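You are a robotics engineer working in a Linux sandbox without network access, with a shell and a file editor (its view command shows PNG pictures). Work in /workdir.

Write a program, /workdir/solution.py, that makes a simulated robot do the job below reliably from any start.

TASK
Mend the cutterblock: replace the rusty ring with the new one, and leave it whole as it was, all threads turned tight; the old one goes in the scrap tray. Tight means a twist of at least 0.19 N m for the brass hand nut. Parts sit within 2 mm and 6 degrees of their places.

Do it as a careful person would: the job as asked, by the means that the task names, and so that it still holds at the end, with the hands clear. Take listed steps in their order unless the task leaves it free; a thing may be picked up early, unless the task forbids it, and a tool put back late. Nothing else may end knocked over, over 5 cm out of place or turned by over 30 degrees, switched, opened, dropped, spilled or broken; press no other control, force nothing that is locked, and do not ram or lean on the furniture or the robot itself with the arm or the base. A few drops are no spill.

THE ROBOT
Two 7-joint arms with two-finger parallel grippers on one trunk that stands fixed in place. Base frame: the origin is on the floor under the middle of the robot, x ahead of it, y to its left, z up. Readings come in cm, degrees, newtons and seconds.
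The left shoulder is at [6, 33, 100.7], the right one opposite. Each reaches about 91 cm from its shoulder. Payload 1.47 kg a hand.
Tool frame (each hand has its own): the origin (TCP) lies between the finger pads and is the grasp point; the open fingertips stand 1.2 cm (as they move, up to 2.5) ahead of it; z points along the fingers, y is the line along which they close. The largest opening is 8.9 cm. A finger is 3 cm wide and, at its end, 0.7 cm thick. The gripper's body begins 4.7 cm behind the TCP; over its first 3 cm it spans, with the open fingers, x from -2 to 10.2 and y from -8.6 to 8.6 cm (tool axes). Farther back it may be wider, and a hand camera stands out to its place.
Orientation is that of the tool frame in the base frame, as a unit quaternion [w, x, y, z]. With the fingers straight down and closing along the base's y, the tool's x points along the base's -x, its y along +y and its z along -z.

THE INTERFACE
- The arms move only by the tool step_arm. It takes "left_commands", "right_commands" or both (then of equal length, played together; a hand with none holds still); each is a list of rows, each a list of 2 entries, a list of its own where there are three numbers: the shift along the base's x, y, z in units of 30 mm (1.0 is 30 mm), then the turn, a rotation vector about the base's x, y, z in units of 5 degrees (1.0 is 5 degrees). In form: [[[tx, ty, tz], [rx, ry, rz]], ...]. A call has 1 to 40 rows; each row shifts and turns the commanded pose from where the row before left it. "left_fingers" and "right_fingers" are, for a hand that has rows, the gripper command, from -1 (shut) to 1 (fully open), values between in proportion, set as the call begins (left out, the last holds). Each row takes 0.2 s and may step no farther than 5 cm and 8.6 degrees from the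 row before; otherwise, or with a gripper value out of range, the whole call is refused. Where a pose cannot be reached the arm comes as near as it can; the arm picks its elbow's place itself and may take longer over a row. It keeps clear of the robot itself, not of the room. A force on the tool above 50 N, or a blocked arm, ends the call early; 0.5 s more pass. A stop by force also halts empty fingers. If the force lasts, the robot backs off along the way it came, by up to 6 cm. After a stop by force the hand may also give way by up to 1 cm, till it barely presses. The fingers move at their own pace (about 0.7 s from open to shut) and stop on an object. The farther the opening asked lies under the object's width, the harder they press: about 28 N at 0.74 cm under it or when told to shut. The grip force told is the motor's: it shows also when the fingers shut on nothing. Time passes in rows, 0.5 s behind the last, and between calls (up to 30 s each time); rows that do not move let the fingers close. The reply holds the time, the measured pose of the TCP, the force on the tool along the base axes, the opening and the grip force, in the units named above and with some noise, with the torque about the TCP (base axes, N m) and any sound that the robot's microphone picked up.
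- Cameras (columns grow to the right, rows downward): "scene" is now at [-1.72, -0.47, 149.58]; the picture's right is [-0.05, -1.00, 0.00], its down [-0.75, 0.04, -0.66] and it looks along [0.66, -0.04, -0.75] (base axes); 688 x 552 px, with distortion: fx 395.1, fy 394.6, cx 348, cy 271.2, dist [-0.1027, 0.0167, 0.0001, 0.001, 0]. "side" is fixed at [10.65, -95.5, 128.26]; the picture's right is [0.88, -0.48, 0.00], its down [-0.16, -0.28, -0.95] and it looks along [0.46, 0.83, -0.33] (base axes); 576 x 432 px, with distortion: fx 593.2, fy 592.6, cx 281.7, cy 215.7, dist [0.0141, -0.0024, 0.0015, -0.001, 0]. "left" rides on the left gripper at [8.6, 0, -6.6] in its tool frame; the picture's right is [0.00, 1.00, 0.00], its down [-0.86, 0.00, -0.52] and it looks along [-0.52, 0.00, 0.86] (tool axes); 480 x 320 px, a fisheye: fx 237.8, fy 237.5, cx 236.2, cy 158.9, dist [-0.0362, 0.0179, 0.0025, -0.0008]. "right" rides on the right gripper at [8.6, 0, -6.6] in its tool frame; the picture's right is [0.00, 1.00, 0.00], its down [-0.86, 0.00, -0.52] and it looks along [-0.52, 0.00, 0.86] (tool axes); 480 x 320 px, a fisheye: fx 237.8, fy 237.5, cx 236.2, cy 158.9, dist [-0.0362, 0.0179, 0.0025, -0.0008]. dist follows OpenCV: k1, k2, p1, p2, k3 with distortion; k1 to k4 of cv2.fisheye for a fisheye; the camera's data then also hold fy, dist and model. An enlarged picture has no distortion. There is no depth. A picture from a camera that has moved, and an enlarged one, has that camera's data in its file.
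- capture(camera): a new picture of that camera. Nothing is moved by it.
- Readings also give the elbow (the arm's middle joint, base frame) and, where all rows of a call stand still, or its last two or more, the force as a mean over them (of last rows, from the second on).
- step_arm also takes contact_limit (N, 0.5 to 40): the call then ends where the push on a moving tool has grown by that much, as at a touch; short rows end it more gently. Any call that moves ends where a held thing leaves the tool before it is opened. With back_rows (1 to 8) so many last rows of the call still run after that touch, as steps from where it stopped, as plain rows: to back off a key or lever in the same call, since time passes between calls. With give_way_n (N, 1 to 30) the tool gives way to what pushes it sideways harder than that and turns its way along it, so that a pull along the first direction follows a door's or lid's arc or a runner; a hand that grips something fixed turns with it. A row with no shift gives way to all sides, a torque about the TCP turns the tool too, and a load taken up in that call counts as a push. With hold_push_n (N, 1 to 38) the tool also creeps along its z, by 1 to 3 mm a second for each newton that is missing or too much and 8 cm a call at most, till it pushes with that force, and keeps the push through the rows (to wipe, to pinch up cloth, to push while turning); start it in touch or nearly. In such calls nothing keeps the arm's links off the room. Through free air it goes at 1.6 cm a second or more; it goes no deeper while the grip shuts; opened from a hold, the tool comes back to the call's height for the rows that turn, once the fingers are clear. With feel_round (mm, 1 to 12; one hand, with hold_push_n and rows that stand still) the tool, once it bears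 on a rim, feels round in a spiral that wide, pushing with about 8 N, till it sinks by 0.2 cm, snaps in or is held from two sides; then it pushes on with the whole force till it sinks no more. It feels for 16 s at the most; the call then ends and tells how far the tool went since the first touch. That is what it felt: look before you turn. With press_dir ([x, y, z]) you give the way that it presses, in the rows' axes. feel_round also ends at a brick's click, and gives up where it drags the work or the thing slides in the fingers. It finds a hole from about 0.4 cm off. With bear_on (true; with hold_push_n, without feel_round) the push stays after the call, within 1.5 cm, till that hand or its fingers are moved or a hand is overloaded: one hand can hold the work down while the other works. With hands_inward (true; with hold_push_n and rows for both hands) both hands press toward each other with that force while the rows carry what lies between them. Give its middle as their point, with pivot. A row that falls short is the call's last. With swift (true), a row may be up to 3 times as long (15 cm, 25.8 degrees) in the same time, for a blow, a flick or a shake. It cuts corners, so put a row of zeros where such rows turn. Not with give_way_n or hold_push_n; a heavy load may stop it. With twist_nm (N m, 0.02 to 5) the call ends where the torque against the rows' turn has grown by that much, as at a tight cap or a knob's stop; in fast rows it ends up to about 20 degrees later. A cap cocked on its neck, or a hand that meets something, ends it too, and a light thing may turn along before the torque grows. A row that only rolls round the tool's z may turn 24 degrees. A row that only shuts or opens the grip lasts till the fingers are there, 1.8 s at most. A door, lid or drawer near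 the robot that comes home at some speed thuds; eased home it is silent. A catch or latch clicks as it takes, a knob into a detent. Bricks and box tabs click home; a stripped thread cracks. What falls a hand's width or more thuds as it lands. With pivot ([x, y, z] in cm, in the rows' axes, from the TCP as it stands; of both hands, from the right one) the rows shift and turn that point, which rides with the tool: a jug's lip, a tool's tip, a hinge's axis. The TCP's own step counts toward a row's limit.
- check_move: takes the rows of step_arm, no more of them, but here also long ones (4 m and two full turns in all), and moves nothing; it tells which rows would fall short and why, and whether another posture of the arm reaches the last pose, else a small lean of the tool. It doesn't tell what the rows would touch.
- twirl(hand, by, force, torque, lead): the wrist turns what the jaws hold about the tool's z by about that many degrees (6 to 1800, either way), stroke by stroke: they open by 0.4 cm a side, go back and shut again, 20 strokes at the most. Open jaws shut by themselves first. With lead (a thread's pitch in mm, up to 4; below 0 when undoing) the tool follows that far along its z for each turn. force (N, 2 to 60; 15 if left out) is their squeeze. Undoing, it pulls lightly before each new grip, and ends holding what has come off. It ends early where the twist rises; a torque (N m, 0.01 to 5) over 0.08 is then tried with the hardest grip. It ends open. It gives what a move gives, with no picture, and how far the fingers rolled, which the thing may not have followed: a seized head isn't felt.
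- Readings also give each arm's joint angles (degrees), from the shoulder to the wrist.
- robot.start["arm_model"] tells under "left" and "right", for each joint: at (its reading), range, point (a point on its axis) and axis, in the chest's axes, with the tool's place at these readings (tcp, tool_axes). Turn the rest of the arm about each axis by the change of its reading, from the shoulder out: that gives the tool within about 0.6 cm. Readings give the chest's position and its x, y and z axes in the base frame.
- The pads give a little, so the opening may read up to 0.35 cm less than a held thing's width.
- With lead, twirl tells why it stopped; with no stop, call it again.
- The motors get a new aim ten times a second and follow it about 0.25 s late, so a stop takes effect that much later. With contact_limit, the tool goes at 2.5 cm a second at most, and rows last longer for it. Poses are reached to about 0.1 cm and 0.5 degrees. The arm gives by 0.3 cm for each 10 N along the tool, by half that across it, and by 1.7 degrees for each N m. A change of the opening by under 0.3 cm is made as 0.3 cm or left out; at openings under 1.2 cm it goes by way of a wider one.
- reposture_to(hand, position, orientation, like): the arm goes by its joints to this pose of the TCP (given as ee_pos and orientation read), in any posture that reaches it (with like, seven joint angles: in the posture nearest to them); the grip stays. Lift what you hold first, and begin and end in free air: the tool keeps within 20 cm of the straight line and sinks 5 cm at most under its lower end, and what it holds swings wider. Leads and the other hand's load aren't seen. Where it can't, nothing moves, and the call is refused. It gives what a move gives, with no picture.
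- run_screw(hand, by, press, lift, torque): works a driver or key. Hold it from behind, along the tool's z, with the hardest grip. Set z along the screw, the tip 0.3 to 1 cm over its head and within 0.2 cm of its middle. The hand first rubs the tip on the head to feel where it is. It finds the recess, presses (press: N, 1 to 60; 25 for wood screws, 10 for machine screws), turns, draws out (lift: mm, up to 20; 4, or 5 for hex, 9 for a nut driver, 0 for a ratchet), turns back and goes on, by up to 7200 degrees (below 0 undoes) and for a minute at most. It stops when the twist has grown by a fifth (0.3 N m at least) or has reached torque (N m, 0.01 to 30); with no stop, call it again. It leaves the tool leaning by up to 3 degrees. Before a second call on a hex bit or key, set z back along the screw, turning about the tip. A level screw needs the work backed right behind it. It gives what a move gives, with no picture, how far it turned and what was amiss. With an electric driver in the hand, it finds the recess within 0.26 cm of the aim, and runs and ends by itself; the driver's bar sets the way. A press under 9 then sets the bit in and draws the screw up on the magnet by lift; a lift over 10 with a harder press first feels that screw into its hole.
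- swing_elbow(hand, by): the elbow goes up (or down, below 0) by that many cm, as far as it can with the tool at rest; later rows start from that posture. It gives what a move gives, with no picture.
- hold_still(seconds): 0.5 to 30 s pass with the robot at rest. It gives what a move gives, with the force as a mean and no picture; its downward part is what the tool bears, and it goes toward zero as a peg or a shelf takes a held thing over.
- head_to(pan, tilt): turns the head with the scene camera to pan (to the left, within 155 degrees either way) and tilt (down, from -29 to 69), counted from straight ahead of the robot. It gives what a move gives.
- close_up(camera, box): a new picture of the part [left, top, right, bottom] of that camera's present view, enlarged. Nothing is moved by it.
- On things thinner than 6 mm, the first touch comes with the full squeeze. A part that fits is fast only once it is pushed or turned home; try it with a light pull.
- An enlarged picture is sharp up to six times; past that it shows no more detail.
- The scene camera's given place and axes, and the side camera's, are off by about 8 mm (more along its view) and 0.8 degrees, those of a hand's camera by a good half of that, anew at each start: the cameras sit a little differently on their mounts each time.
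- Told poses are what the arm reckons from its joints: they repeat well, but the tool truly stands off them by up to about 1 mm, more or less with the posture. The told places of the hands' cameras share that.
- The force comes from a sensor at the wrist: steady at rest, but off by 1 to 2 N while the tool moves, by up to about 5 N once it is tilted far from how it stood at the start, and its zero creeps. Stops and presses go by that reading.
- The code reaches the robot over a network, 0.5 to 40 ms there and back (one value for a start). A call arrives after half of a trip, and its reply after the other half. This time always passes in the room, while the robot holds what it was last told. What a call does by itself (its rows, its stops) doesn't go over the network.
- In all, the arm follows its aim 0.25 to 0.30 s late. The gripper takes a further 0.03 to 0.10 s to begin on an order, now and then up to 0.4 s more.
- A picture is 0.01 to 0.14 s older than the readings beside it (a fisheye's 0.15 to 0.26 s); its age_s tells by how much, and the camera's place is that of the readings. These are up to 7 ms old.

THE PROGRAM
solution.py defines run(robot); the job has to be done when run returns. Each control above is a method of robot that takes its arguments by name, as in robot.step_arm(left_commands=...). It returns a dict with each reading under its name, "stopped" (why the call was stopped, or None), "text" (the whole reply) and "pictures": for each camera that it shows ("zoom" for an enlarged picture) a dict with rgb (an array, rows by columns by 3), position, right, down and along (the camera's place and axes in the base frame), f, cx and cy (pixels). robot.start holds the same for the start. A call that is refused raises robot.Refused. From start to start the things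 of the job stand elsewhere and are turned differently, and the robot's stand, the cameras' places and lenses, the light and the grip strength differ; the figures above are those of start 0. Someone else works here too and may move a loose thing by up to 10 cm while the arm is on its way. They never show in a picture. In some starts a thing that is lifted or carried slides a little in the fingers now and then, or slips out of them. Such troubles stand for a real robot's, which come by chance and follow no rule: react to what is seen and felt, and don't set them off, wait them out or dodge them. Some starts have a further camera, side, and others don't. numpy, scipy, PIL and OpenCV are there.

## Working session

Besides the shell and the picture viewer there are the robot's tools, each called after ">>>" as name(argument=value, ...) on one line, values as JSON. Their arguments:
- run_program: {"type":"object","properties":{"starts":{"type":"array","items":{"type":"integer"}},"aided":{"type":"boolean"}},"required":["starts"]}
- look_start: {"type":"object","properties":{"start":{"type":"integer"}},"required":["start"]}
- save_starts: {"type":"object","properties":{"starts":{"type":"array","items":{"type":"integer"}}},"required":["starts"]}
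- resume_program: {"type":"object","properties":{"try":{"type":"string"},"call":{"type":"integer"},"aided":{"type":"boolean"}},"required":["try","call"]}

Start 0 reads:
time_s: 0.0
left_ee_pos: [34.92, 17.89, 111.16]
left_orientation: [0.0, -0.001, 1.0, 0.001]
left_ft_force: [0.0, 0.0, 0.0]
left_wrist_torque: [0.0, 0.0, 0.0]
left_gripper_width: 8.88
left_grasp_force: 0.1
left_joint angles: [68.8, -34.1, -28.2, 119.4, -15.4, 91.4, -135.4]
left_elbow: [3.81, 45.59, 127.61]
right_ee_pos: [37.73, -10.49, 109.19]
right_orientation: [0.0, 0.0, 1.0, 0.0]
right_ft_force: [0.0, 0.0, 0.0]
right_wrist_torque: [0.0, 0.0, 0.0]
right_gripper_width: 8.88
right_grasp_force: 0.0
right_joint angles: [53.2, -17.8, -14.8, 113.9, -4.5, 83.4, -140.4]
right_elbow: [4.61, -37.09, 130.1]
chest position: [-0.01, 0.0, 100.7]
chest axes: [[1.0, 0.0, 0.0], [0.0, 1.0, 0.0], [0.0, 0.0, 1.0]]
head pan, tilt: [-3.1, 48.8]
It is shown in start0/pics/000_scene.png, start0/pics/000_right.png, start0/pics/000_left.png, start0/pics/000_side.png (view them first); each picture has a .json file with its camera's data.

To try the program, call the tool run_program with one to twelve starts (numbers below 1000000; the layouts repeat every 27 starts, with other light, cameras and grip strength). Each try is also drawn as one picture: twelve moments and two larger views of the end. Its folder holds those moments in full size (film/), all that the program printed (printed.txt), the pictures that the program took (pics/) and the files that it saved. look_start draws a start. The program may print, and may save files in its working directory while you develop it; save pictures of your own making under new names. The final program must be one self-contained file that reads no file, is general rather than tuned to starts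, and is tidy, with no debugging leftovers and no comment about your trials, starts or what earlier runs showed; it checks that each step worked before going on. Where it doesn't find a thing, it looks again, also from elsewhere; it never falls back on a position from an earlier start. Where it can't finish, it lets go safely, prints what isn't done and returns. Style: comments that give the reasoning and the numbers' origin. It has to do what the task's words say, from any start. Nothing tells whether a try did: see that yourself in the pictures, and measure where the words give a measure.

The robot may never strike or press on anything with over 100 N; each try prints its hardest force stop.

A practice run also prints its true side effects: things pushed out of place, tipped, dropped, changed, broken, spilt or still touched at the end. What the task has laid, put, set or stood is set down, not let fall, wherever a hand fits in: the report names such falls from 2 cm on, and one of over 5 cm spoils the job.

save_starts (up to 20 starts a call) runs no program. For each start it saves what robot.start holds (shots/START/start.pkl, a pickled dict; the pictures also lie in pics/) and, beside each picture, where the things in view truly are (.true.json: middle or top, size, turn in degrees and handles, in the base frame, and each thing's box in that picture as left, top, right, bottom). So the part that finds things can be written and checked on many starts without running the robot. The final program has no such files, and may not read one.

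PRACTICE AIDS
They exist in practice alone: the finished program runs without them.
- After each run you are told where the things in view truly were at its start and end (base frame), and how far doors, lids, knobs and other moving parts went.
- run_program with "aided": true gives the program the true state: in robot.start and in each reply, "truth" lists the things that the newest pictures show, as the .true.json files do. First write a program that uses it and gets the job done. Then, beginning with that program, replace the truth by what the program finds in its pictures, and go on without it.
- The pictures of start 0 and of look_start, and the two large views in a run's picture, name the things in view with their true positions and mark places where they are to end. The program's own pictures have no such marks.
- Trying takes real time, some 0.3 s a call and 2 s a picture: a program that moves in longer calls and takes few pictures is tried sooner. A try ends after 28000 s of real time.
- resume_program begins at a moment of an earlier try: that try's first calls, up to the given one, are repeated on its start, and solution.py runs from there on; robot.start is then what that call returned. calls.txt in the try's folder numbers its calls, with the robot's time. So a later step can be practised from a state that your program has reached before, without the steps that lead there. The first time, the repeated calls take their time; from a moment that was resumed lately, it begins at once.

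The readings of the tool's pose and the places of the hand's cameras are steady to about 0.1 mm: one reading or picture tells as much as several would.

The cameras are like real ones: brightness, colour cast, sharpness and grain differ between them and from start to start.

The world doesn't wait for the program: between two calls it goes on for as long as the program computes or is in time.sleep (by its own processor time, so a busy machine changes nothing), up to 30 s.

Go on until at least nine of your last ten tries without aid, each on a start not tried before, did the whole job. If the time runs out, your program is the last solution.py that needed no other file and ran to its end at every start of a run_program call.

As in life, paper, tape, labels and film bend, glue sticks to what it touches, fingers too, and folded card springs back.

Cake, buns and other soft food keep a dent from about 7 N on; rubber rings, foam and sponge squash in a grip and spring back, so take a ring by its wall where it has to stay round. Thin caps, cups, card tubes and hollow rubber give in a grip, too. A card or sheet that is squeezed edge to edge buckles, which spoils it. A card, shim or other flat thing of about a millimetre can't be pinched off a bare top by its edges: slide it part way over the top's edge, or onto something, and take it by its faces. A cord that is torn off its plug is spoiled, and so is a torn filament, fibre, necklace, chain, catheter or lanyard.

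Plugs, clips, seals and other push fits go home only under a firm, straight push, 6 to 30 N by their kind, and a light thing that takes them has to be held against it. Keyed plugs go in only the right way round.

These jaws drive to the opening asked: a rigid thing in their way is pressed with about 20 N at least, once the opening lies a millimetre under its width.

```bash
cd /workdir; ls -laR . | head -50; for f in start0/pics/*.json; do echo $f; cat $f; echo; done; nproc; free -g; python3 --version
```

```text
.:
total 16
drwxr-xr-x  4 agent agent 4096 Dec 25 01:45 .
drwxr-xr-x 22 root  root  4096 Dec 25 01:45 ..
drwxr-xr-x  2 agent agent 4096 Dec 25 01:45 pics
drwxr-xr-x  3 agent agent 4096 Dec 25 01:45 start0

./pics:
total 8
drwxr-xr-x 2 agent agent 4096 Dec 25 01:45 .
drwxr-xr-x 4 agent agent 4096 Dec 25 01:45 ..

./start0:
total 12
drwxr-xr-x 3 agent agent 4096 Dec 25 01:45 .
drwxr-xr-x 4 agent agent 4096 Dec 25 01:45 ..
drwxr-xr-x 2 agent agent 4096 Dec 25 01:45 pics

./start0/pics:
total 1356
drwxr-xr-x 2 agent agent   4096 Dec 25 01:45 .
drwxr-xr-x 3 agent agent   4096 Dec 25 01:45 ..
-rw-r--r-- 1 agent agent    270 Jan  1  1970 000_left.json
-rw-r--r-- 1 agent agent 201214 Jan  1  1970 000_left.png
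-rw-r--r-- 1 agent agent    271 Jan  1  1970 000_right.json
-rw-r--r-- 1 agent agent 233214 Jan  1  1970 000_right.png
-rw-r--r-- 1 agent agent    274 Jan  1  1970 000_scene.json
-rw-r--r-- 1 agent agent 561827 Jan  1  1970 000_scene.png
-rw-r--r-- 1 agent agent    272 Jan  1  1970 000_side.json
-rw-r--r-- 1 agent agent 356997 Jan  1  1970 000_side.png
start0/pics/000_left.json
{"position": [26.23, 17.94, 117.74], "right": [-0.0028, 1.0, 0.0018], "down": [0.8555, 0.0014, 0.5178], "along": [0.5178, 0.0031, -0.8555], "f": 237.8, "cx": 236.2, "cy": 158.9, "fy": 237.5, "dist": [-0.0362, 0.0179, 0.0025, -0.0008], "model": "fisheye", "age_s": 0.251}
start0/pics/000_right.json
{"position": [29.07, -10.51, 115.8], "right": [-0.0009, 1.0, 0.0016], "down": [0.8559, -0.0001, 0.5172], "along": [0.5172, 0.0019, -0.8559], "f": 237.8, "cx": 236.2, "cy": 158.9, "fy": 237.5, "dist": [-0.0362, 0.0179, 0.0025, -0.0008], "model": "fisheye", "age_s": 0.217}
start0/pics/000_scene.json
{"position": [-1.72, -0.47, 149.58], "right": [-0.0549, -0.9985, 0.0], "down": [-0.7515, 0.0413, -0.6585], "along": [0.6575, -0.0361, -0.7526], "f": 395.1, "cx": 348.0, "cy": 271.2, "fy": 394.6, "dist": [-0.1027, 0.0167, 0.0001, 0.001, 0], "model": "radial", "age_s": 0.101}
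start0/pics/000_side.json
{"position": [10.65, -95.5, 128.26], "right": [0.8767, -0.4811, 0.0], "down": [-0.1563, -0.2849, -0.9457], "along": [0.455, 0.8291, -0.325], "f": 593.2, "cx": 281.7, "cy": 215.7, "fy": 592.6, "dist": [0.0141, -0.0024, 0.0015, -0.001, 0], "model": "radial", "age_s": 0.121}
2
               total        used        free      shared  buff/cache   available
Mem:               3           0           3           0           0           3
Swap:              0           0           0
Python 3.13.15
```

View /workdir/start0/pics/000_scene.png

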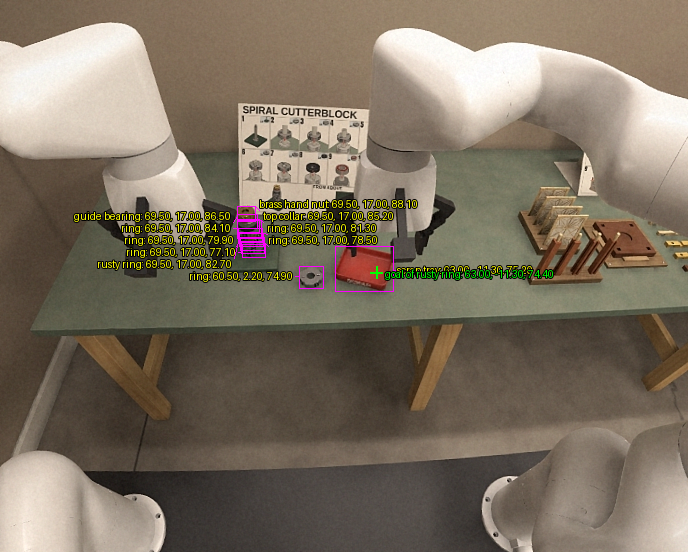

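View /workdir/start0/pics/000_right.png

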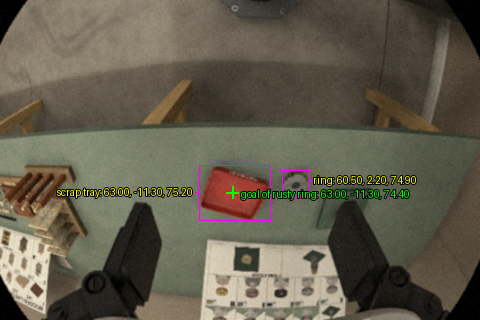

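View /workdir/start0/pics/000_left.png

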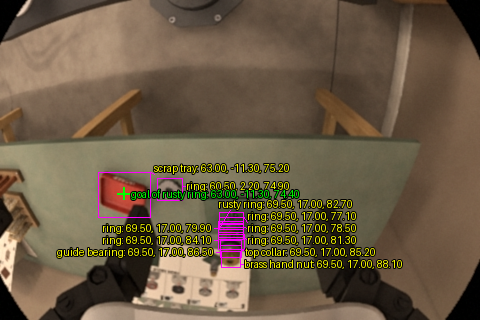

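View /workdir/start0/pics/000_side.png

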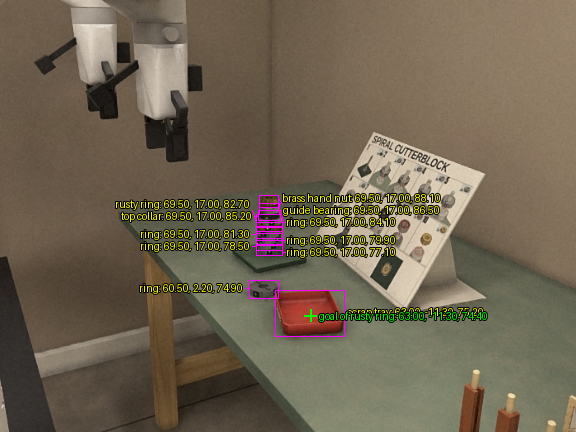

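>>> save_starts(starts=[0,1,2,3,4,5,6,7,8,9,10,11,12,13,14,15,16,17,18,19])

```text
shots/0: start.pkl, pics/000_scene.true.json, pics/000_right.true.json, pics/000_left.true.json, pics/000_side.true.json
shots/1: start.pkl, pics/000_scene.true.json, pics/000_right.true.json, pics/000_left.true.json, pics/000_side.true.json
shots/2: start.pkl, pics/000_scene.true.json, pics/000_right.true.json, pics/000_left.true.json, pics/000_side.true.json
shots/3: start.pkl, pics/000_scene.true.json, pics/000_right.true.json, pics/000_left.true.json, pics/000_side.true.json
shots/4: start.pkl, pics/000_scene.true.json, pics/000_right.true.json, pics/000_left.true.json, pics/000_side.true.json
shots/5: start.pkl, pics/000_scene.true.json, pics/000_right.true.json, pics/000_left.true.json, pics/000_side.true.json
shots/6: start.pkl, pics/000_scene.true.json, pics/000_right.true.json, pics/000_left.true.json, pics/000_side.true.json
shots/7: start.pkl, pics/000_scene.true.json, pics/000_right.true.json, pics/000_left.true.json, pics/000_side.true.json
shots/8: start.pkl, pics/000_scene.true.json, pics/000_right.true.json, pics/000_left.true.json, pics/000_side.true.json
shots/9: start.pkl, pics/000_scene.true.json, pics/000_right.true.json, pics/000_left.true.json, pics/000_side.true.json
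shots/10: start.pkl, pics/000_scene.true.json, pics/000_right.true.json, pics/000_left.true.json, pics/000_side.true.json
shots/11: start.pkl, pics/000_scene.true.json, pics/000_right.true.json, pics/000_left.true.json, pics/000_side.true.json
shots/12: start.pkl, pics/000_scene.true.json, pics/000_right.true.json, pics/000_left.true.json, pics/000_side.true.json
shots/13: start.pkl, pics/000_scene.true.json, pics/000_right.true.json, pics/000_left.true.json, pics/000_side.true.json
shots/14: start.pkl, pics/000_scene.true.json, pics/000_right.true.json, pics/000_left.true.json, pics/000_side.true.json
shots/15: start.pkl, pics/000_scene.true.json, pics/000_right.true.json, pics/000_left.true.json, pics/000_side.true.json
shots/16: start.pkl, pics/000_scene.true.json, pics/000_right.true.json, pics/000_left.true.json, pics/000_side.true.json
shots/17: start.pkl, pics/000_scene.true.json, pics/000_right.true.json, pics/000_left.true.json, pics/000_side.true.json
shots/18: start.pkl, pics/000_scene.true.json, pics/000_right.true.json, pics/000_left.true.json, pics/000_side.true.json
shots/19: start.pkl, pics/000_scene.true.json, pics/000_right.true.json, pics/000_left.true.json, pics/000_side.true.json
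```

>>> save_starts(starts=[20,21,22,23,24,25,26])

```text
shots/20: start.pkl, pics/000_scene.true.json, pics/000_right.true.json, pics/000_left.true.json, pics/000_side.true.json
shots/21: start.pkl, pics/000_scene.true.json, pics/000_right.true.json, pics/000_left.true.json, pics/000_side.true.json
shots/22: start.pkl, pics/000_scene.true.json, pics/000_right.true.json, pics/000_left.true.json, pics/000_side.true.json
shots/23: start.pkl, pics/000_scene.true.json, pics/000_right.true.json, pics/000_left.true.json, pics/000_side.true.json
shots/24: start.pkl, pics/000_scene.true.json, pics/000_right.true.json, pics/000_left.true.json, pics/000_side.true.json
shots/25: start.pkl, pics/000_scene.true.json, pics/000_right.true.json, pics/000_left.true.json, pics/000_side.true.json
shots/26: start.pkl, pics/000_scene.true.json, pics/000_right.true.json, pics/000_left.true.json, pics/000_side.true.json
```

```bash
cd /workdir; ls shots/0 shots/0/pics; cat shots/0/pics/000_scene.true.json; echo; python3 -c "
import pickle
d=pickle.load(open('shots/0/start.pkl','rb'))
for k,v in d.items():
    if k=='pictures':
        for c,p in v.items(): print(c,{a:(b if a!='rgb' else b.shape) for a,b in p.items()})
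    else: print(k,':',v)
"; pip list 2>/dev/null
```

```text
shots/0:
pics
start.pkl

shots/0/pics:
000_left.json
000_left.png
000_left.true.json
000_right.json
000_right.png
000_right.true.json
000_scene.json
000_scene.png
000_scene.true.json
000_side.json
000_side.png
000_side.true.json
{"time_s": 0.0, "things": [{"name": "ring", "centre": [69.5, 17.0, 77.1], "size": [5.7, 5.7, 1.8], "yaw": -70.0, "tilt": 0, "foot_top_z": [76.2, 78.0], "box": [242, 244, 265, 257]}, {"name": "ring", "centre": [69.5, 17.0, 78.5], "size": [5.7, 5.7, 1.8], "yaw": -50.0, "tilt": 0, "foot_top_z": [77.6, 79.4], "box": [241, 242, 264, 253]}, {"name": "ring", "centre": [69.5, 17.0, 79.9], "size": [5.7, 5.7, 1.8], "yaw": -30.0, "tilt": 0, "foot_top_z": [79.0, 80.8], "box": [240, 237, 264, 250]}, {"name": "ring", "centre": [69.5, 17.0, 81.3], "size": [5.7, 5.7, 1.8], "yaw": -10.0, "tilt": 0, "foot_top_z": [80.4, 82.2], "box": [239, 233, 263, 246]}, {"name": "ring", "centre": [60.5, 2.2, 74.9], "size": [5.7, 5.7, 1.8], "yaw": 75.0, "tilt": 0, "foot_top_z": [74.0, 75.8], "box": [299, 266, 323, 288]}, {"name": "ring", "centre": [69.5, 17.0, 84.1], "size": [5.7, 5.7, 1.8], "yaw": 30.0, "tilt": 0, "foot_top_z": [83.2, 85.0], "box": [237, 220, 261, 238]}, {"name": "top collar", "centre": [69.5, 17.0, 85.2], "size": [4.9, 4.9, 1.2], "yaw": 50.0, "tilt": 0, "foot_top_z": [84.6, 85.8], "box": [237, 219, 259, 232]}, {"name": "guide bearing", "centre": [69.5, 17.0, 86.5], "size": [4.6, 4.6, 1.4], "yaw": -90.0, "tilt": 0, "foot_top_z": [85.8, 87.2], "box": [237, 214, 257, 228]}, {"name": "brass hand nut", "centre": [69.5, 17.0, 88.1], "size": [4.1, 4.1, 1.7], "yaw": -90.0, "tilt": 0, "foot_top_z": [87.3, 89.0], "box": [237, 206, 255, 221]}, {"name": "rusty ring", "centre": [69.5, 17.0, 82.7], "size": [5.7,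 5.7, 1.8], "yaw": 10.0, "tilt": 0, "foot_top_z": [81.8, 83.6], "box": [238, 228, 262, 241]}, {"name": "scrap tray", "top": [63.0, -11.3, 74.4], "size": [12.4, 10.4], "yaw": -111.0}, {"name": "scrap tray", "centre": [63.0, -11.3, 75.2], "size": [13.0, 11.0, 2.5], "yaw": -111.0, "tilt": 0, "foot_top_z": [74.0, 76.5], "box": [335, 246, 393, 291]}]}
stopped : None
text : time_s: 0.0
left_ee_pos: [34.92, 17.89, 111.16]
left_orientation: [0.0, -0.001, 1.0, 0.001]
left_ft_force: [0.0, 0.0, 0.0]
left_wrist_torque: [0.0, 0.0, 0.0]
left_gripper_width: 8.88
left_grasp_force: 0.1
left_joint angles: [68.8, -34.1, -28.2, 119.4, -15.4, 91.4, -135.4]
left_elbow: [3.81, 45.59, 127.61]
right_ee_pos: [37.73, -10.49, 109.19]
right_orientation: [0.0, 0.0, 1.0, 0.0]
right_ft_force: [0.0, 0.0, 0.0]
right_wrist_torque: [0.0, 0.0, 0.0]
right_gripper_width: 8.88
right_grasp_force: 0.0
right_joint angles: [53.2, -17.8, -14.8, 113.9, -4.5, 83.4, -140.4]
right_elbow: [4.61, -37.09, 130.1]
chest position: [-0.01, 0.0, 100.7]
chest axes: [[1.0, 0.0, 0.0], [0.0, 1.0, 0.0], [0.0, 0.0, 1.0]]
head pan, tilt: [-3.1, 48.8]
time_s : 0.0
left_ee_pos : [34.92, 17.89, 111.16]
left_orientation : [0.0, -0.001, 1.0, 0.001]
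left_ft_force : [0.0, 0.0, 0.0]
left_wrist_torque : [0.0, 0.0, 0.0]
left_gripper_width : 8.88
left_grasp_force : 0.1
left_joint angles : [68.8, -34.1, -28.2, 119.4, -15.4, 91.4, -135.4]
left_elbow : [3.81, 45.59, 127.61]
right_ee_pos : [37.73, -10.49, 109.19]
right_orientation : [0.0, 0.0, 1.0, 0.0]
right_ft_force : [0.0, 0.0, 0.0]
right_wrist_torque : [0.0, 0.0, 0.0]
right_gripper_width : 8.88
right_grasp_force : 0.0
right_joint angles : [53.2, -17.8, -14.8, 113.9, -4.5, 83.4, -140.4]
right_elbow : [4.61, -37.09, 130.1]
chest position : [-0.01, 0.0, 100.7]
chest axes : [[1.0, 0.0, 0.0], [0.0, 1.0, 0.0], [0.0, 0.0, 1.0]]
head pan, tilt : [-3.1, 48.8]
scene {'position': array([ -1.72,  -0.47, 149.58]), 'right': array([-0.0549, -0.9985,  0.    ]), 'down': array([-0.7515,  0.0413, -0.6585]), 'along': array([ 0.6575, -0.0361, -0.7526]), 'f': 395.1, 'cx': 348.0, 'cy': 271.2, 'fy': 394.6, 'dist': array([-1.027e-01,  1.670e-02,  1.000e-04,  1.000e-03,  0.000e+00]), 'model': 'radial', 'age_s': 0.101, 'rgb': (552, 688, 3)}
right {'position': array([ 29.07, -10.51, 115.8 ]), 'right': array([-9.0e-04,  1.0e+00,  1.6e-03]), 'down': array([ 8.559e-01, -1.000e-04,  5.172e-01]), 'along': array([ 0.5172,  0.0019, -0.8559]), 'f': 237.8, 'cx': 236.2, 'cy': 158.9, 'fy': 237.5, 'dist': array([-0.0362,  0.0179,  0.0025, -0.0008]), 'model': 'fisheye', 'age_s': 0.217, 'rgb': (320, 480, 3)}
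left {'position': array([ 26.23,  17.94, 117.74]), 'right': array([-0.0028,  1.    ,  0.0018]), 'down': array([0.8555, 0.0014, 0.5178]), 'along': array([ 0.5178,  0.0031, -0.8555]), 'f': 237.8, 'cx': 236.2, 'cy': 158.9, 'fy': 237.5, 'dist': array([-0.0362,  0.0179,  0.0025, -0.0008]), 'model': 'fisheye', 'age_s': 0.251, 'rgb': (320, 480, 3)}
side {'position': array([ 10.65, -95.5 , 128.26]), 'right': array([ 0.8767, -0.4811,  0.    ]), 'down': array([-0.1563, -0.2849, -0.9457]), 'along': array([ 0.455 ,  0.8291, -0.325 ]), 'f': 593.2, 'cx': 281.7, 'cy': 215.7, 'fy': 592.6, 'dist': array([ 0.0141, -0.0024,  0.0015, -0.001 ,  0.    ]), 'model': 'radial', 'age_s': 0.121, 'rgb': (432, 576, 3)}
arm_model : {'left': {'at': [68.83, -34.08, -28.16, 119.41, -15.39, 91.37, -135.38], 'range': [[-175.0, 175.0], [-116.0, 118.0], [-175.0, 175.0], [-3.0, 181.0], [-175.0, 175.0], [-95.0, 178.0], [-175.0, 175.0]], 'point': [[6.0, 33.0, 0.0], [6.0, 33.0, 0.0], [0.07, 48.31, 24.27], [3.77, 45.63, 26.86], [29.48, 23.19, 35.14], [29.48, 23.19, 35.14], [34.9, 17.87, 25.44]], 'axis': [[0.0, 0.0, -1.0], [0.9325, 0.3612, 0.0], [0.2024, -0.5225, -0.8283], [0.6809, 0.683, -0.2644], [-0.7125, 0.7013, -0.0236], [0.7014, 0.7127, 0.001], [-0.0005, -0.0009, 1.0]], 'slides': [False, False, False, False, False, False, False], 'tcp': [34.91, 17.89, 10.46], 'tool_axes': [[-1.0, -0.0013, -0.0005], [-0.0013, 1.0, 0.0009], [0.0005, 0.0009, -1.0]]}, 'right': {'at': [53.22, -17.83, -14.8, 113.92, -4.51, 83.36, -140.35], 'range': [[-175.0, 175.0], [-116.0, 118.0], [-175.0, 175.0], [-3.0, 181.0], [-175.0, 175.0], [-95.0, 178.0], [-175.0, 175.0]], 'point': [[6.0, -33.0, 0.0], [6.0, -33.0, 0.0], [0.63, -40.19, 27.89], [4.59, -37.12, 29.45], [31.88, -15.32, 33.17], [31.88, -15.32, 33.17], [37.73, -10.47, 23.47]], 'axis':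 [[0.0, 0.0, 1.0], [-0.801, 0.5987, 0.0], [-0.1834, -0.2453, 0.9519], [-0.6288, 0.7736, 0.0783], [0.7651, 0.6335, -0.1154], [-0.6377, 0.7702, 0.0002], [0.0001, 0.0003, -1.0]], 'slides': [False, False, False, False, False, False, False], 'tcp': [37.73, -10.47, 8.49], 'tool_axes': [[-1.0, 0.0004, -0.0001], [0.0004, 1.0, 0.0003], [0.0001, 0.0003, -1.0]]}}
```

```bash
cd /workdir; python3 -c "
import json,glob,pickle
for s in range(27):
    seen={}
    for c in ['scene','right','left','side']:
        try: d=json.load(open(f'shots/{s}/pics/000_{c}.true.json'))
        except Exception as e: print('no',c); continue
        for t in d['things']:
            if 'centre' in t: seen[(t['name'],tuple(t['centre']))]=t
    st=pickle.load(open(f'shots/{s}/start.pkl','rb'))
    print('== start',s, st['left_ee_pos'], st['right_ee_pos'], st['chest position'], st['head pan, tilt'], list(st['pictures']))
    for k,t in sorted(seen.items(), key=lambda kv:(kv[0][1][0],kv[0][1][1],kv[0][1][2])):
        print('   ',t['name'],t['centre'],t['size'],t['yaw'],t['foot_top_z'])
" > all_truth.txt; head -130 all_truth.txt
```

```text
== start 0 [34.92, 17.89, 111.16] [37.73, -10.49, 109.19] [-0.01, 0.0, 100.7] [-3.1, 48.8] ['scene', 'right', 'left', 'side']
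    ring [60.5, 2.2, 74.9] [5.7, 5.7, 1.8] 75.0 [74.0, 75.8]
    scrap tray [63.0, -11.3, 75.2] [13.0, 11.0, 2.5] -111.0 [74.0, 76.5]
    ring [69.5, 17.0, 77.1] [5.7, 5.7, 1.8] -70.0 [76.2, 78.0]
    ring [69.5, 17.0, 78.5] [5.7, 5.7, 1.8] -50.0 [77.6, 79.4]
    ring [69.5, 17.0, 79.9] [5.7, 5.7, 1.8] -30.0 [79.0, 80.8]
    ring [69.5, 17.0, 81.3] [5.7, 5.7, 1.8] -10.0 [80.4, 82.2]
    rusty ring [69.5, 17.0, 82.7] [5.7, 5.7, 1.8] 10.0 [81.8, 83.6]
    ring [69.5, 17.0, 84.1] [5.7, 5.7, 1.8] 30.0 [83.2, 85.0]
    top collar [69.5, 17.0, 85.2] [4.9, 4.9, 1.2] 50.0 [84.6, 85.8]
    guide bearing [69.5, 17.0, 86.5] [4.6, 4.6, 1.4] -90.0 [85.8, 87.2]
    brass hand nut [69.5, 17.0, 88.1] [4.1, 4.1, 1.7] -90.0 [87.3, 89.0]
== start 1 [37.72, 26.79, 107.53] [37.67, -10.53, 106.75] [-0.02, 0.0, 100.71] [3.1, 47.8] ['scene', 'right', 'left', 'side']
    ring [57.1, 7.3, 74.9] [5.7, 5.7, 1.8] 83.0 [74.0, 75.8]
    scrap tray [59.3, -9.2, 75.2] [13.0, 11.0, 2.5] -118.0 [74.0, 76.5]
    ring [69.5, 12.0, 77.1] [5.7, 5.7, 1.8] -70.0 [76.2, 78.0]
    ring [69.5, 12.0, 78.5] [5.7, 5.7, 1.8] -50.0 [77.6, 79.4]
    ring [69.5, 12.0, 79.9] [5.7, 5.7, 1.8] -30.0 [79.0, 80.8]
    ring [69.5, 12.0, 81.3] [5.7, 5.7, 1.8] -10.0 [80.4, 82.2]
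    rusty ring [69.5, 12.0, 82.7] [5.7, 5.7, 1.8] 10.0 [81.8, 83.6]
    ring [69.5, 12.0, 84.1] [5.7, 5.7, 1.8] 30.0 [83.2, 85.0]
    top collar [69.5, 12.0, 85.2] [4.9, 4.9, 1.2] 50.0 [84.6, 85.8]
    guide bearing [69.5, 12.0, 86.5] [4.6, 4.6, 1.4] -90.0 [85.8, 87.2]
    brass hand nut [69.5, 12.0, 88.1] [4.1, 4.1, 1.7] -90.0 [87.3, 89.0]
== start 2 [40.4, 22.64, 109.07] [37.67, -10.81, 107.91] [0.01, -0.01, 100.7] [-2.4, 49.2] ['scene', 'right', 'left', 'side']
    ring [55.3, 2.1, 74.9] [5.7, 5.7, 1.8] -127.0 [74.0, 75.8]
    scrap tray [62.5, -14.2, 75.2] [13.0, 11.0, 2.5] -127.0 [74.0, 76.5]
    ring [69.5, 12.0, 77.1] [5.7, 5.7, 1.8] -70.0 [76.2, 78.0]
    ring [69.5, 12.0, 78.5] [5.7, 5.7, 1.8] -50.0 [77.6, 79.4]
    ring [69.5, 12.0, 79.9] [5.7, 5.7, 1.8] -30.0 [79.0, 80.8]
    ring [69.5, 12.0, 81.3] [5.7, 5.7, 1.8] -10.0 [80.4, 82.2]
    rusty ring [69.5, 12.0, 82.7] [5.7, 5.7, 1.8] 10.0 [81.8, 83.6]
    ring [69.5, 12.0, 84.1] [5.7, 5.7, 1.8] 30.0 [83.2, 85.0]
    top collar [69.5, 12.0, 85.2] [4.9, 4.9, 1.2] 50.0 [84.6, 85.8]
    guide bearing [69.5, 12.0, 86.5] [4.6, 4.6, 1.4] -90.0 [85.8, 87.2]
    brass hand nut [69.5, 12.0, 88.1] [4.1, 4.1, 1.7] -90.0 [87.3, 89.0]
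== start 3 [39.58, 31.07, 112.32] [50.16, -5.0, 104.48] [0.01, -0.0, 100.72] [11.6, 45.2] ['scene', 'right', 'left', 'side']
    ring [60.5, 10.8, 74.9] [5.7, 5.7, 1.8] 100.0 [74.0, 75.8]
    ring [74.5, 27.0, 77.1] [5.7, 5.7, 1.8] -70.0 [76.2, 78.0]
    ring [74.5, 27.0, 78.5] [5.7, 5.7, 1.8] -50.0 [77.6, 79.4]
    ring [74.5, 27.0, 79.9] [5.7, 5.7, 1.8] -30.0 [79.0, 80.8]
    ring [74.5, 27.0, 81.3] [5.7, 5.7, 1.8] -10.0 [80.4, 82.2]
    rusty ring [74.5, 27.0, 82.7] [5.7, 5.7, 1.8] 10.0 [81.8, 83.6]
    ring [74.5, 27.0, 84.1] [5.7, 5.7, 1.8] 30.0 [83.2, 85.0]
    top collar [74.5, 27.0, 85.2] [4.9, 4.9, 1.2] 50.0 [84.6, 85.8]
    guide bearing [74.5, 27.0, 86.5] [4.6, 4.6, 1.4] -90.0 [85.8, 87.2]
    brass hand nut [74.5, 27.0, 88.1] [4.1, 4.1, 1.7] -90.0 [87.3, 89.0]
    scrap tray [77.3, -3.0, 75.2] [13.0, 11.0, 2.5] -110.0 [74.0, 76.5]
== start 4 [36.93, 27.95, 109.83] [37.7, -10.64, 108.25] [-0.0, -0.0, 100.72] [0.7, 46.3] ['scene', 'right', 'left', 'side']
    ring [58.2, 5.5, 74.9] [5.7, 5.7, 1.8] 14.0 [74.0, 75.8]
    ring [69.5, 17.0, 77.1] [5.7, 5.7, 1.8] -70.0 [76.2, 78.0]
    ring [69.5, 17.0, 78.5] [5.7, 5.7, 1.8] -50.0 [77.6, 79.4]
    ring [69.5, 17.0, 79.9] [5.7, 5.7, 1.8] -30.0 [79.0, 80.8]
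    ring [69.5, 17.0, 81.3] [5.7, 5.7, 1.8] -10.0 [80.4, 82.2]
    rusty ring [69.5, 17.0, 82.7] [5.7, 5.7, 1.8] 10.0 [81.8, 83.6]
    ring [69.5, 17.0, 84.1] [5.7, 5.7, 1.8] 30.0 [83.2, 85.0]
    top collar [69.5, 17.0, 85.2] [4.9, 4.9, 1.2] 50.0 [84.6, 85.8]
    guide bearing [69.5, 17.0, 86.5] [4.6, 4.6, 1.4] -90.0 [85.8, 87.2]
    brass hand nut [69.5, 17.0, 88.1] [4.1, 4.1, 1.7] -90.0 [87.3, 89.0]
== start 5 [39.86, 23.54, 105.4] [38.28, -8.19, 108.71] [0.01, -0.01, 100.71] [2.5, 46.6] ['scene', 'right', 'left', 'side']
    ring [58.4, 2.9, 74.9] [5.7, 5.7, 1.8] -33.0 [74.0, 75.8]
    ring [69.5, 17.0, 77.1] [5.7, 5.7, 1.8] -70.0 [76.2, 78.0]
    ring [69.5, 17.0, 78.5] [5.7, 5.7, 1.8] -50.0 [77.6, 79.4]
    ring [69.5, 17.0, 79.9] [5.7, 5.7, 1.8] -30.0 [79.0, 80.8]
    setting stand [69.5, 17.0, 81.2] [13.0, 13.0, 14.4] -90.0 [74.0, 88.4]
    ring [69.5, 17.0, 81.3] [5.7, 5.7, 1.8] -10.0 [80.4, 82.2]
    rusty ring [69.5, 17.0, 82.7] [5.7, 5.7, 1.8] 10.0 [81.8, 83.6]
    ring [69.5, 17.0, 84.1] [5.7, 5.7, 1.8] 30.0 [83.2, 85.0]
    top collar [69.5, 17.0, 85.2] [4.9, 4.9, 1.2] 50.0 [84.6, 85.8]
    guide bearing [69.5, 17.0, 86.5] [4.6, 4.6, 1.4] -90.0 [85.8, 87.2]
    brass hand nut [69.5, 17.0, 88.1] [4.1, 4.1, 1.7] -90.0 [87.3, 89.0]
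== start 6 [33.39, 20.48, 113.93] [36.37, -14.55, 110.82] [0.01, 0.01, 100.68] [2.5, 48.9] ['scene', 'right', 'left', 'side']
    ring [55.5, 3.3, 74.9] [5.7, 5.7, 1.8] 155.0 [74.0, 75.8]
    ring [69.5, 12.0, 77.1] [5.7, 5.7, 1.8] -70.0 [76.2, 78.0]
    ring [69.5, 12.0, 78.5] [5.7, 5.7, 1.8] -50.0 [77.6, 79.4]
    ring [69.5, 12.0, 79.9] [5.7, 5.7, 1.8] -30.0 [79.0, 80.8]
    ring [69.5, 12.0, 81.3] [5.7, 5.7, 1.8] -10.0 [80.4, 82.2]
    rusty ring [69.5, 12.0, 82.7] [5.7, 5.7, 1.8] 10.0 [81.8, 83.6]
    ring [69.5, 12.0, 84.1] [5.7, 5.7, 1.8] 30.0 [83.2, 85.0]
    top collar [69.5, 12.0, 85.2] [4.9, 4.9, 1.2] 50.0 [84.6, 85.8]
    guide bearing [69.5, 12.0, 86.5] [4.6, 4.6, 1.4] -90.0 [85.8, 87.2]
    brass hand nut [69.5, 12.0, 88.1] [4.1, 4.1, 1.7] -90.0 [87.3, 89.0]
== start 7 [46.69, 35.57, 105.77] [37.96, -9.83, 109.28] [0.0, -0.01, 100.71] [6.7, 45.7] ['scene', 'right', 'left', 'side']
    ring [61.0, 5.2, 74.9] [5.7, 5.7, 1.8] -21.0 [74.0, 75.8]
    scrap tray [65.2, -8.7, 75.2] [13.0, 11.0, 2.5] -112.0 [74.0, 76.5]
    ring [69.5, 22.0, 77.1] [5.7, 5.7, 1.8] -70.0 [76.2, 78.0]
    ring [69.5, 22.0, 78.5] [5.7, 5.7, 1.8] -50.0 [77.6, 79.4]
    ring [69.5, 22.0, 79.9] [5.7, 5.7, 1.8] -30.0 [79.0, 80.8]
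    setting stand [69.5, 22.0, 81.2] [13.0, 13.0, 14.4] -90.0 [74.0, 88.4]
    ring [69.5, 22.0, 81.3] [5.7, 5.7, 1.8] -10.0 [80.4, 82.2]
    rusty ring [69.5, 22.0, 82.7] [5.7, 5.7, 1.8] 10.0 [81.8, 83.6]
    ring [69.5, 22.0, 84.1] [5.7, 5.7, 1.8] 30.0 [83.2, 85.0]
    top collar [69.5, 22.0, 85.2] [4.9, 4.9, 1.2] 50.0 [84.6, 85.8]
    guide bearing [69.5, 22.0, 86.5] [4.6, 4.6, 1.4] -90.0 [85.8, 87.2]
    brass hand nut [69.5, 22.0, 88.1] [4.1, 4.1, 1.7] -90.0 [87.3, 89.0]
== start 8 [36.61, 28.28, 109.91] [37.37, -11.81, 114.57] [0.01, -0.0, 100.7] [5.8, 43.5] ['scene', 'right', 'left', 'side']
    ring [55.6, 7.3, 74.9] [5.7, 5.7, 1.8] 27.0 [74.0, 75.8]
    ring [69.5, 17.0, 77.1] [5.7, 5.7, 1.8] -70.0 [76.2, 78.0]
    ring [69.5, 17.0, 78.5] [5.7, 5.7, 1.8] -50.0 [77.6, 79.4]
    ring [69.5, 17.0, 79.9] [5.7, 5.7, 1.8] -30.0 [79.0, 80.8]
    ring [69.5, 17.0, 81.3] [5.7, 5.7, 1.8] -10.0 [80.4, 82.2]
    rusty ring [69.5, 17.0, 82.7] [5.7, 5.7, 1.8] 10.0 [81.8, 83.6]
    ring [69.5, 17.0, 84.1] [5.7, 5.7, 1.8] 30.0 [83.2, 85.0]
    top collar [69.5, 17.0, 85.2] [4.9, 4.9, 1.2] 50.0 [84.6, 85.8]
    guide bearing [69.5, 17.0, 86.5] [4.6, 4.6, 1.4] -90.0 [85.8, 87.2]
    brass hand nut [69.5, 17.0, 88.1] [4.1, 4.1, 1.7] -90.0 [87.3, 89.0]
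== start 9 [36.89, 13.16, 111.27] [36.98, -12.94, 113.57] [-0.02, 0.01, 100.7] [-11.5, 47.1] ['scene', 'right', 'left', 'side']
    ring [62.9, -7.0, 74.9] [5.7, 5.7, 1.8] 66.0 [74.0, 75.8]
    ring [69.5, 7.0, 77.1] [5.7, 5.7, 1.8] -70.0 [76.2, 78.0]
    ring [69.5, 7.0, 78.5] [5.7, 5.7, 1.8] -50.0 [77.6, 79.4]
    ring [69.5, 7.0, 79.9] [5.7, 5.7, 1.8] -30.0 [79.0, 80.8]
    ring [69.5, 7.0, 81.3] [5.7, 5.7, 1.8] -10.0 [80.4, 82.2]
    rusty ring [69.5, 7.0, 82.7] [5.7, 5.7, 1.8] 10.0 [81.8, 83.6]
    ring [69.5, 7.0, 84.1] [5.7, 5.7, 1.8] 30.0 [83.2, 85.0]
    top collar [69.5, 7.0, 85.2] [4.9, 4.9, 1.2] 50.0 [84.6, 85.8]
    guide bearing [69.5, 7.0, 86.5] [4.6, 4.6, 1.4] -90.0 [85.8, 87.2]
    brass hand nut [69.5, 7.0, 88.1] [4.1, 4.1, 1.7] -90.0 [87.3, 89.0]
== start 10 [38.78, 25.3, 115.11] [38.27, -8.36, 115.29] [-0.01, 0.02, 100.72] [8.0, 42.5] ['scene', 'right', 'left', 'side']
    ring [69.5, 22.0, 77.1] [5.7, 5.7, 1.8] -70.0 [76.2, 78.0]
    ring [69.5, 22.0, 78.5] [5.7, 5.7, 1.8] -50.0 [77.6, 79.4]
    ring [69.5, 22.0, 79.9] [5.7, 5.7, 1.8] -30.0 [79.0, 80.8]
    ring [69.5, 22.0, 81.3] [5.7, 5.7, 1.8] -10.0 [80.4, 82.2]
    rusty ring [69.5, 22.0, 82.7] [5.7, 5.7, 1.8] 10.0 [81.8, 83.6]
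    ring [69.5, 22.0, 84.1] [5.7, 5.7, 1.8] 30.0 [83.2, 85.0]
    top collar [69.5, 22.0, 85.2] [4.9, 4.9, 1.2] 50.0 [84.6, 85.8]
    guide bearing [69.5, 22.0, 86.5] [4.6, 4.6, 1.4] -90.0 [85.8, 87.2]
    brass hand nut [69.5, 22.0, 88.1] [4.1, 4.1, 1.7] -90.0 [87.3, 89.0]
    ring [82.1, 8.6, 74.9] [5.7, 5.7, 1.8] -108.0 [74.0, 75.8]
== start 11 [34.43, 18.67, 111.32] [37.66, -10.67, 107.16] [-0.01, -0.02, 100.71] [-6.4, 35.8] ['scene', 'right', 'left', 'side']
    ring [69.0, 0.0, 74.9] [5.7, 5.7, 1.8] 84.0 [74.0, 75.8]
```

```bash
cd /workdir; python3 -c "
from PIL import Image
import pickle
ims=[]
for s in range(12):
    st=pickle.load(open(f'shots/{s}/start.pkl','rb'))
    ims.append(Image.fromarray(st['pictures']['scene']['rgb']).crop((0,0,688,400)))
W,H=ims[0].size
M=Image.new('RGB',(W*3,H*4))
for i,im in enumerate(ims): M.paste(im,((i%3)*W,(i//3)*H))
M.save('pics/m_scene.png')
"
```

```text
(no output)
```

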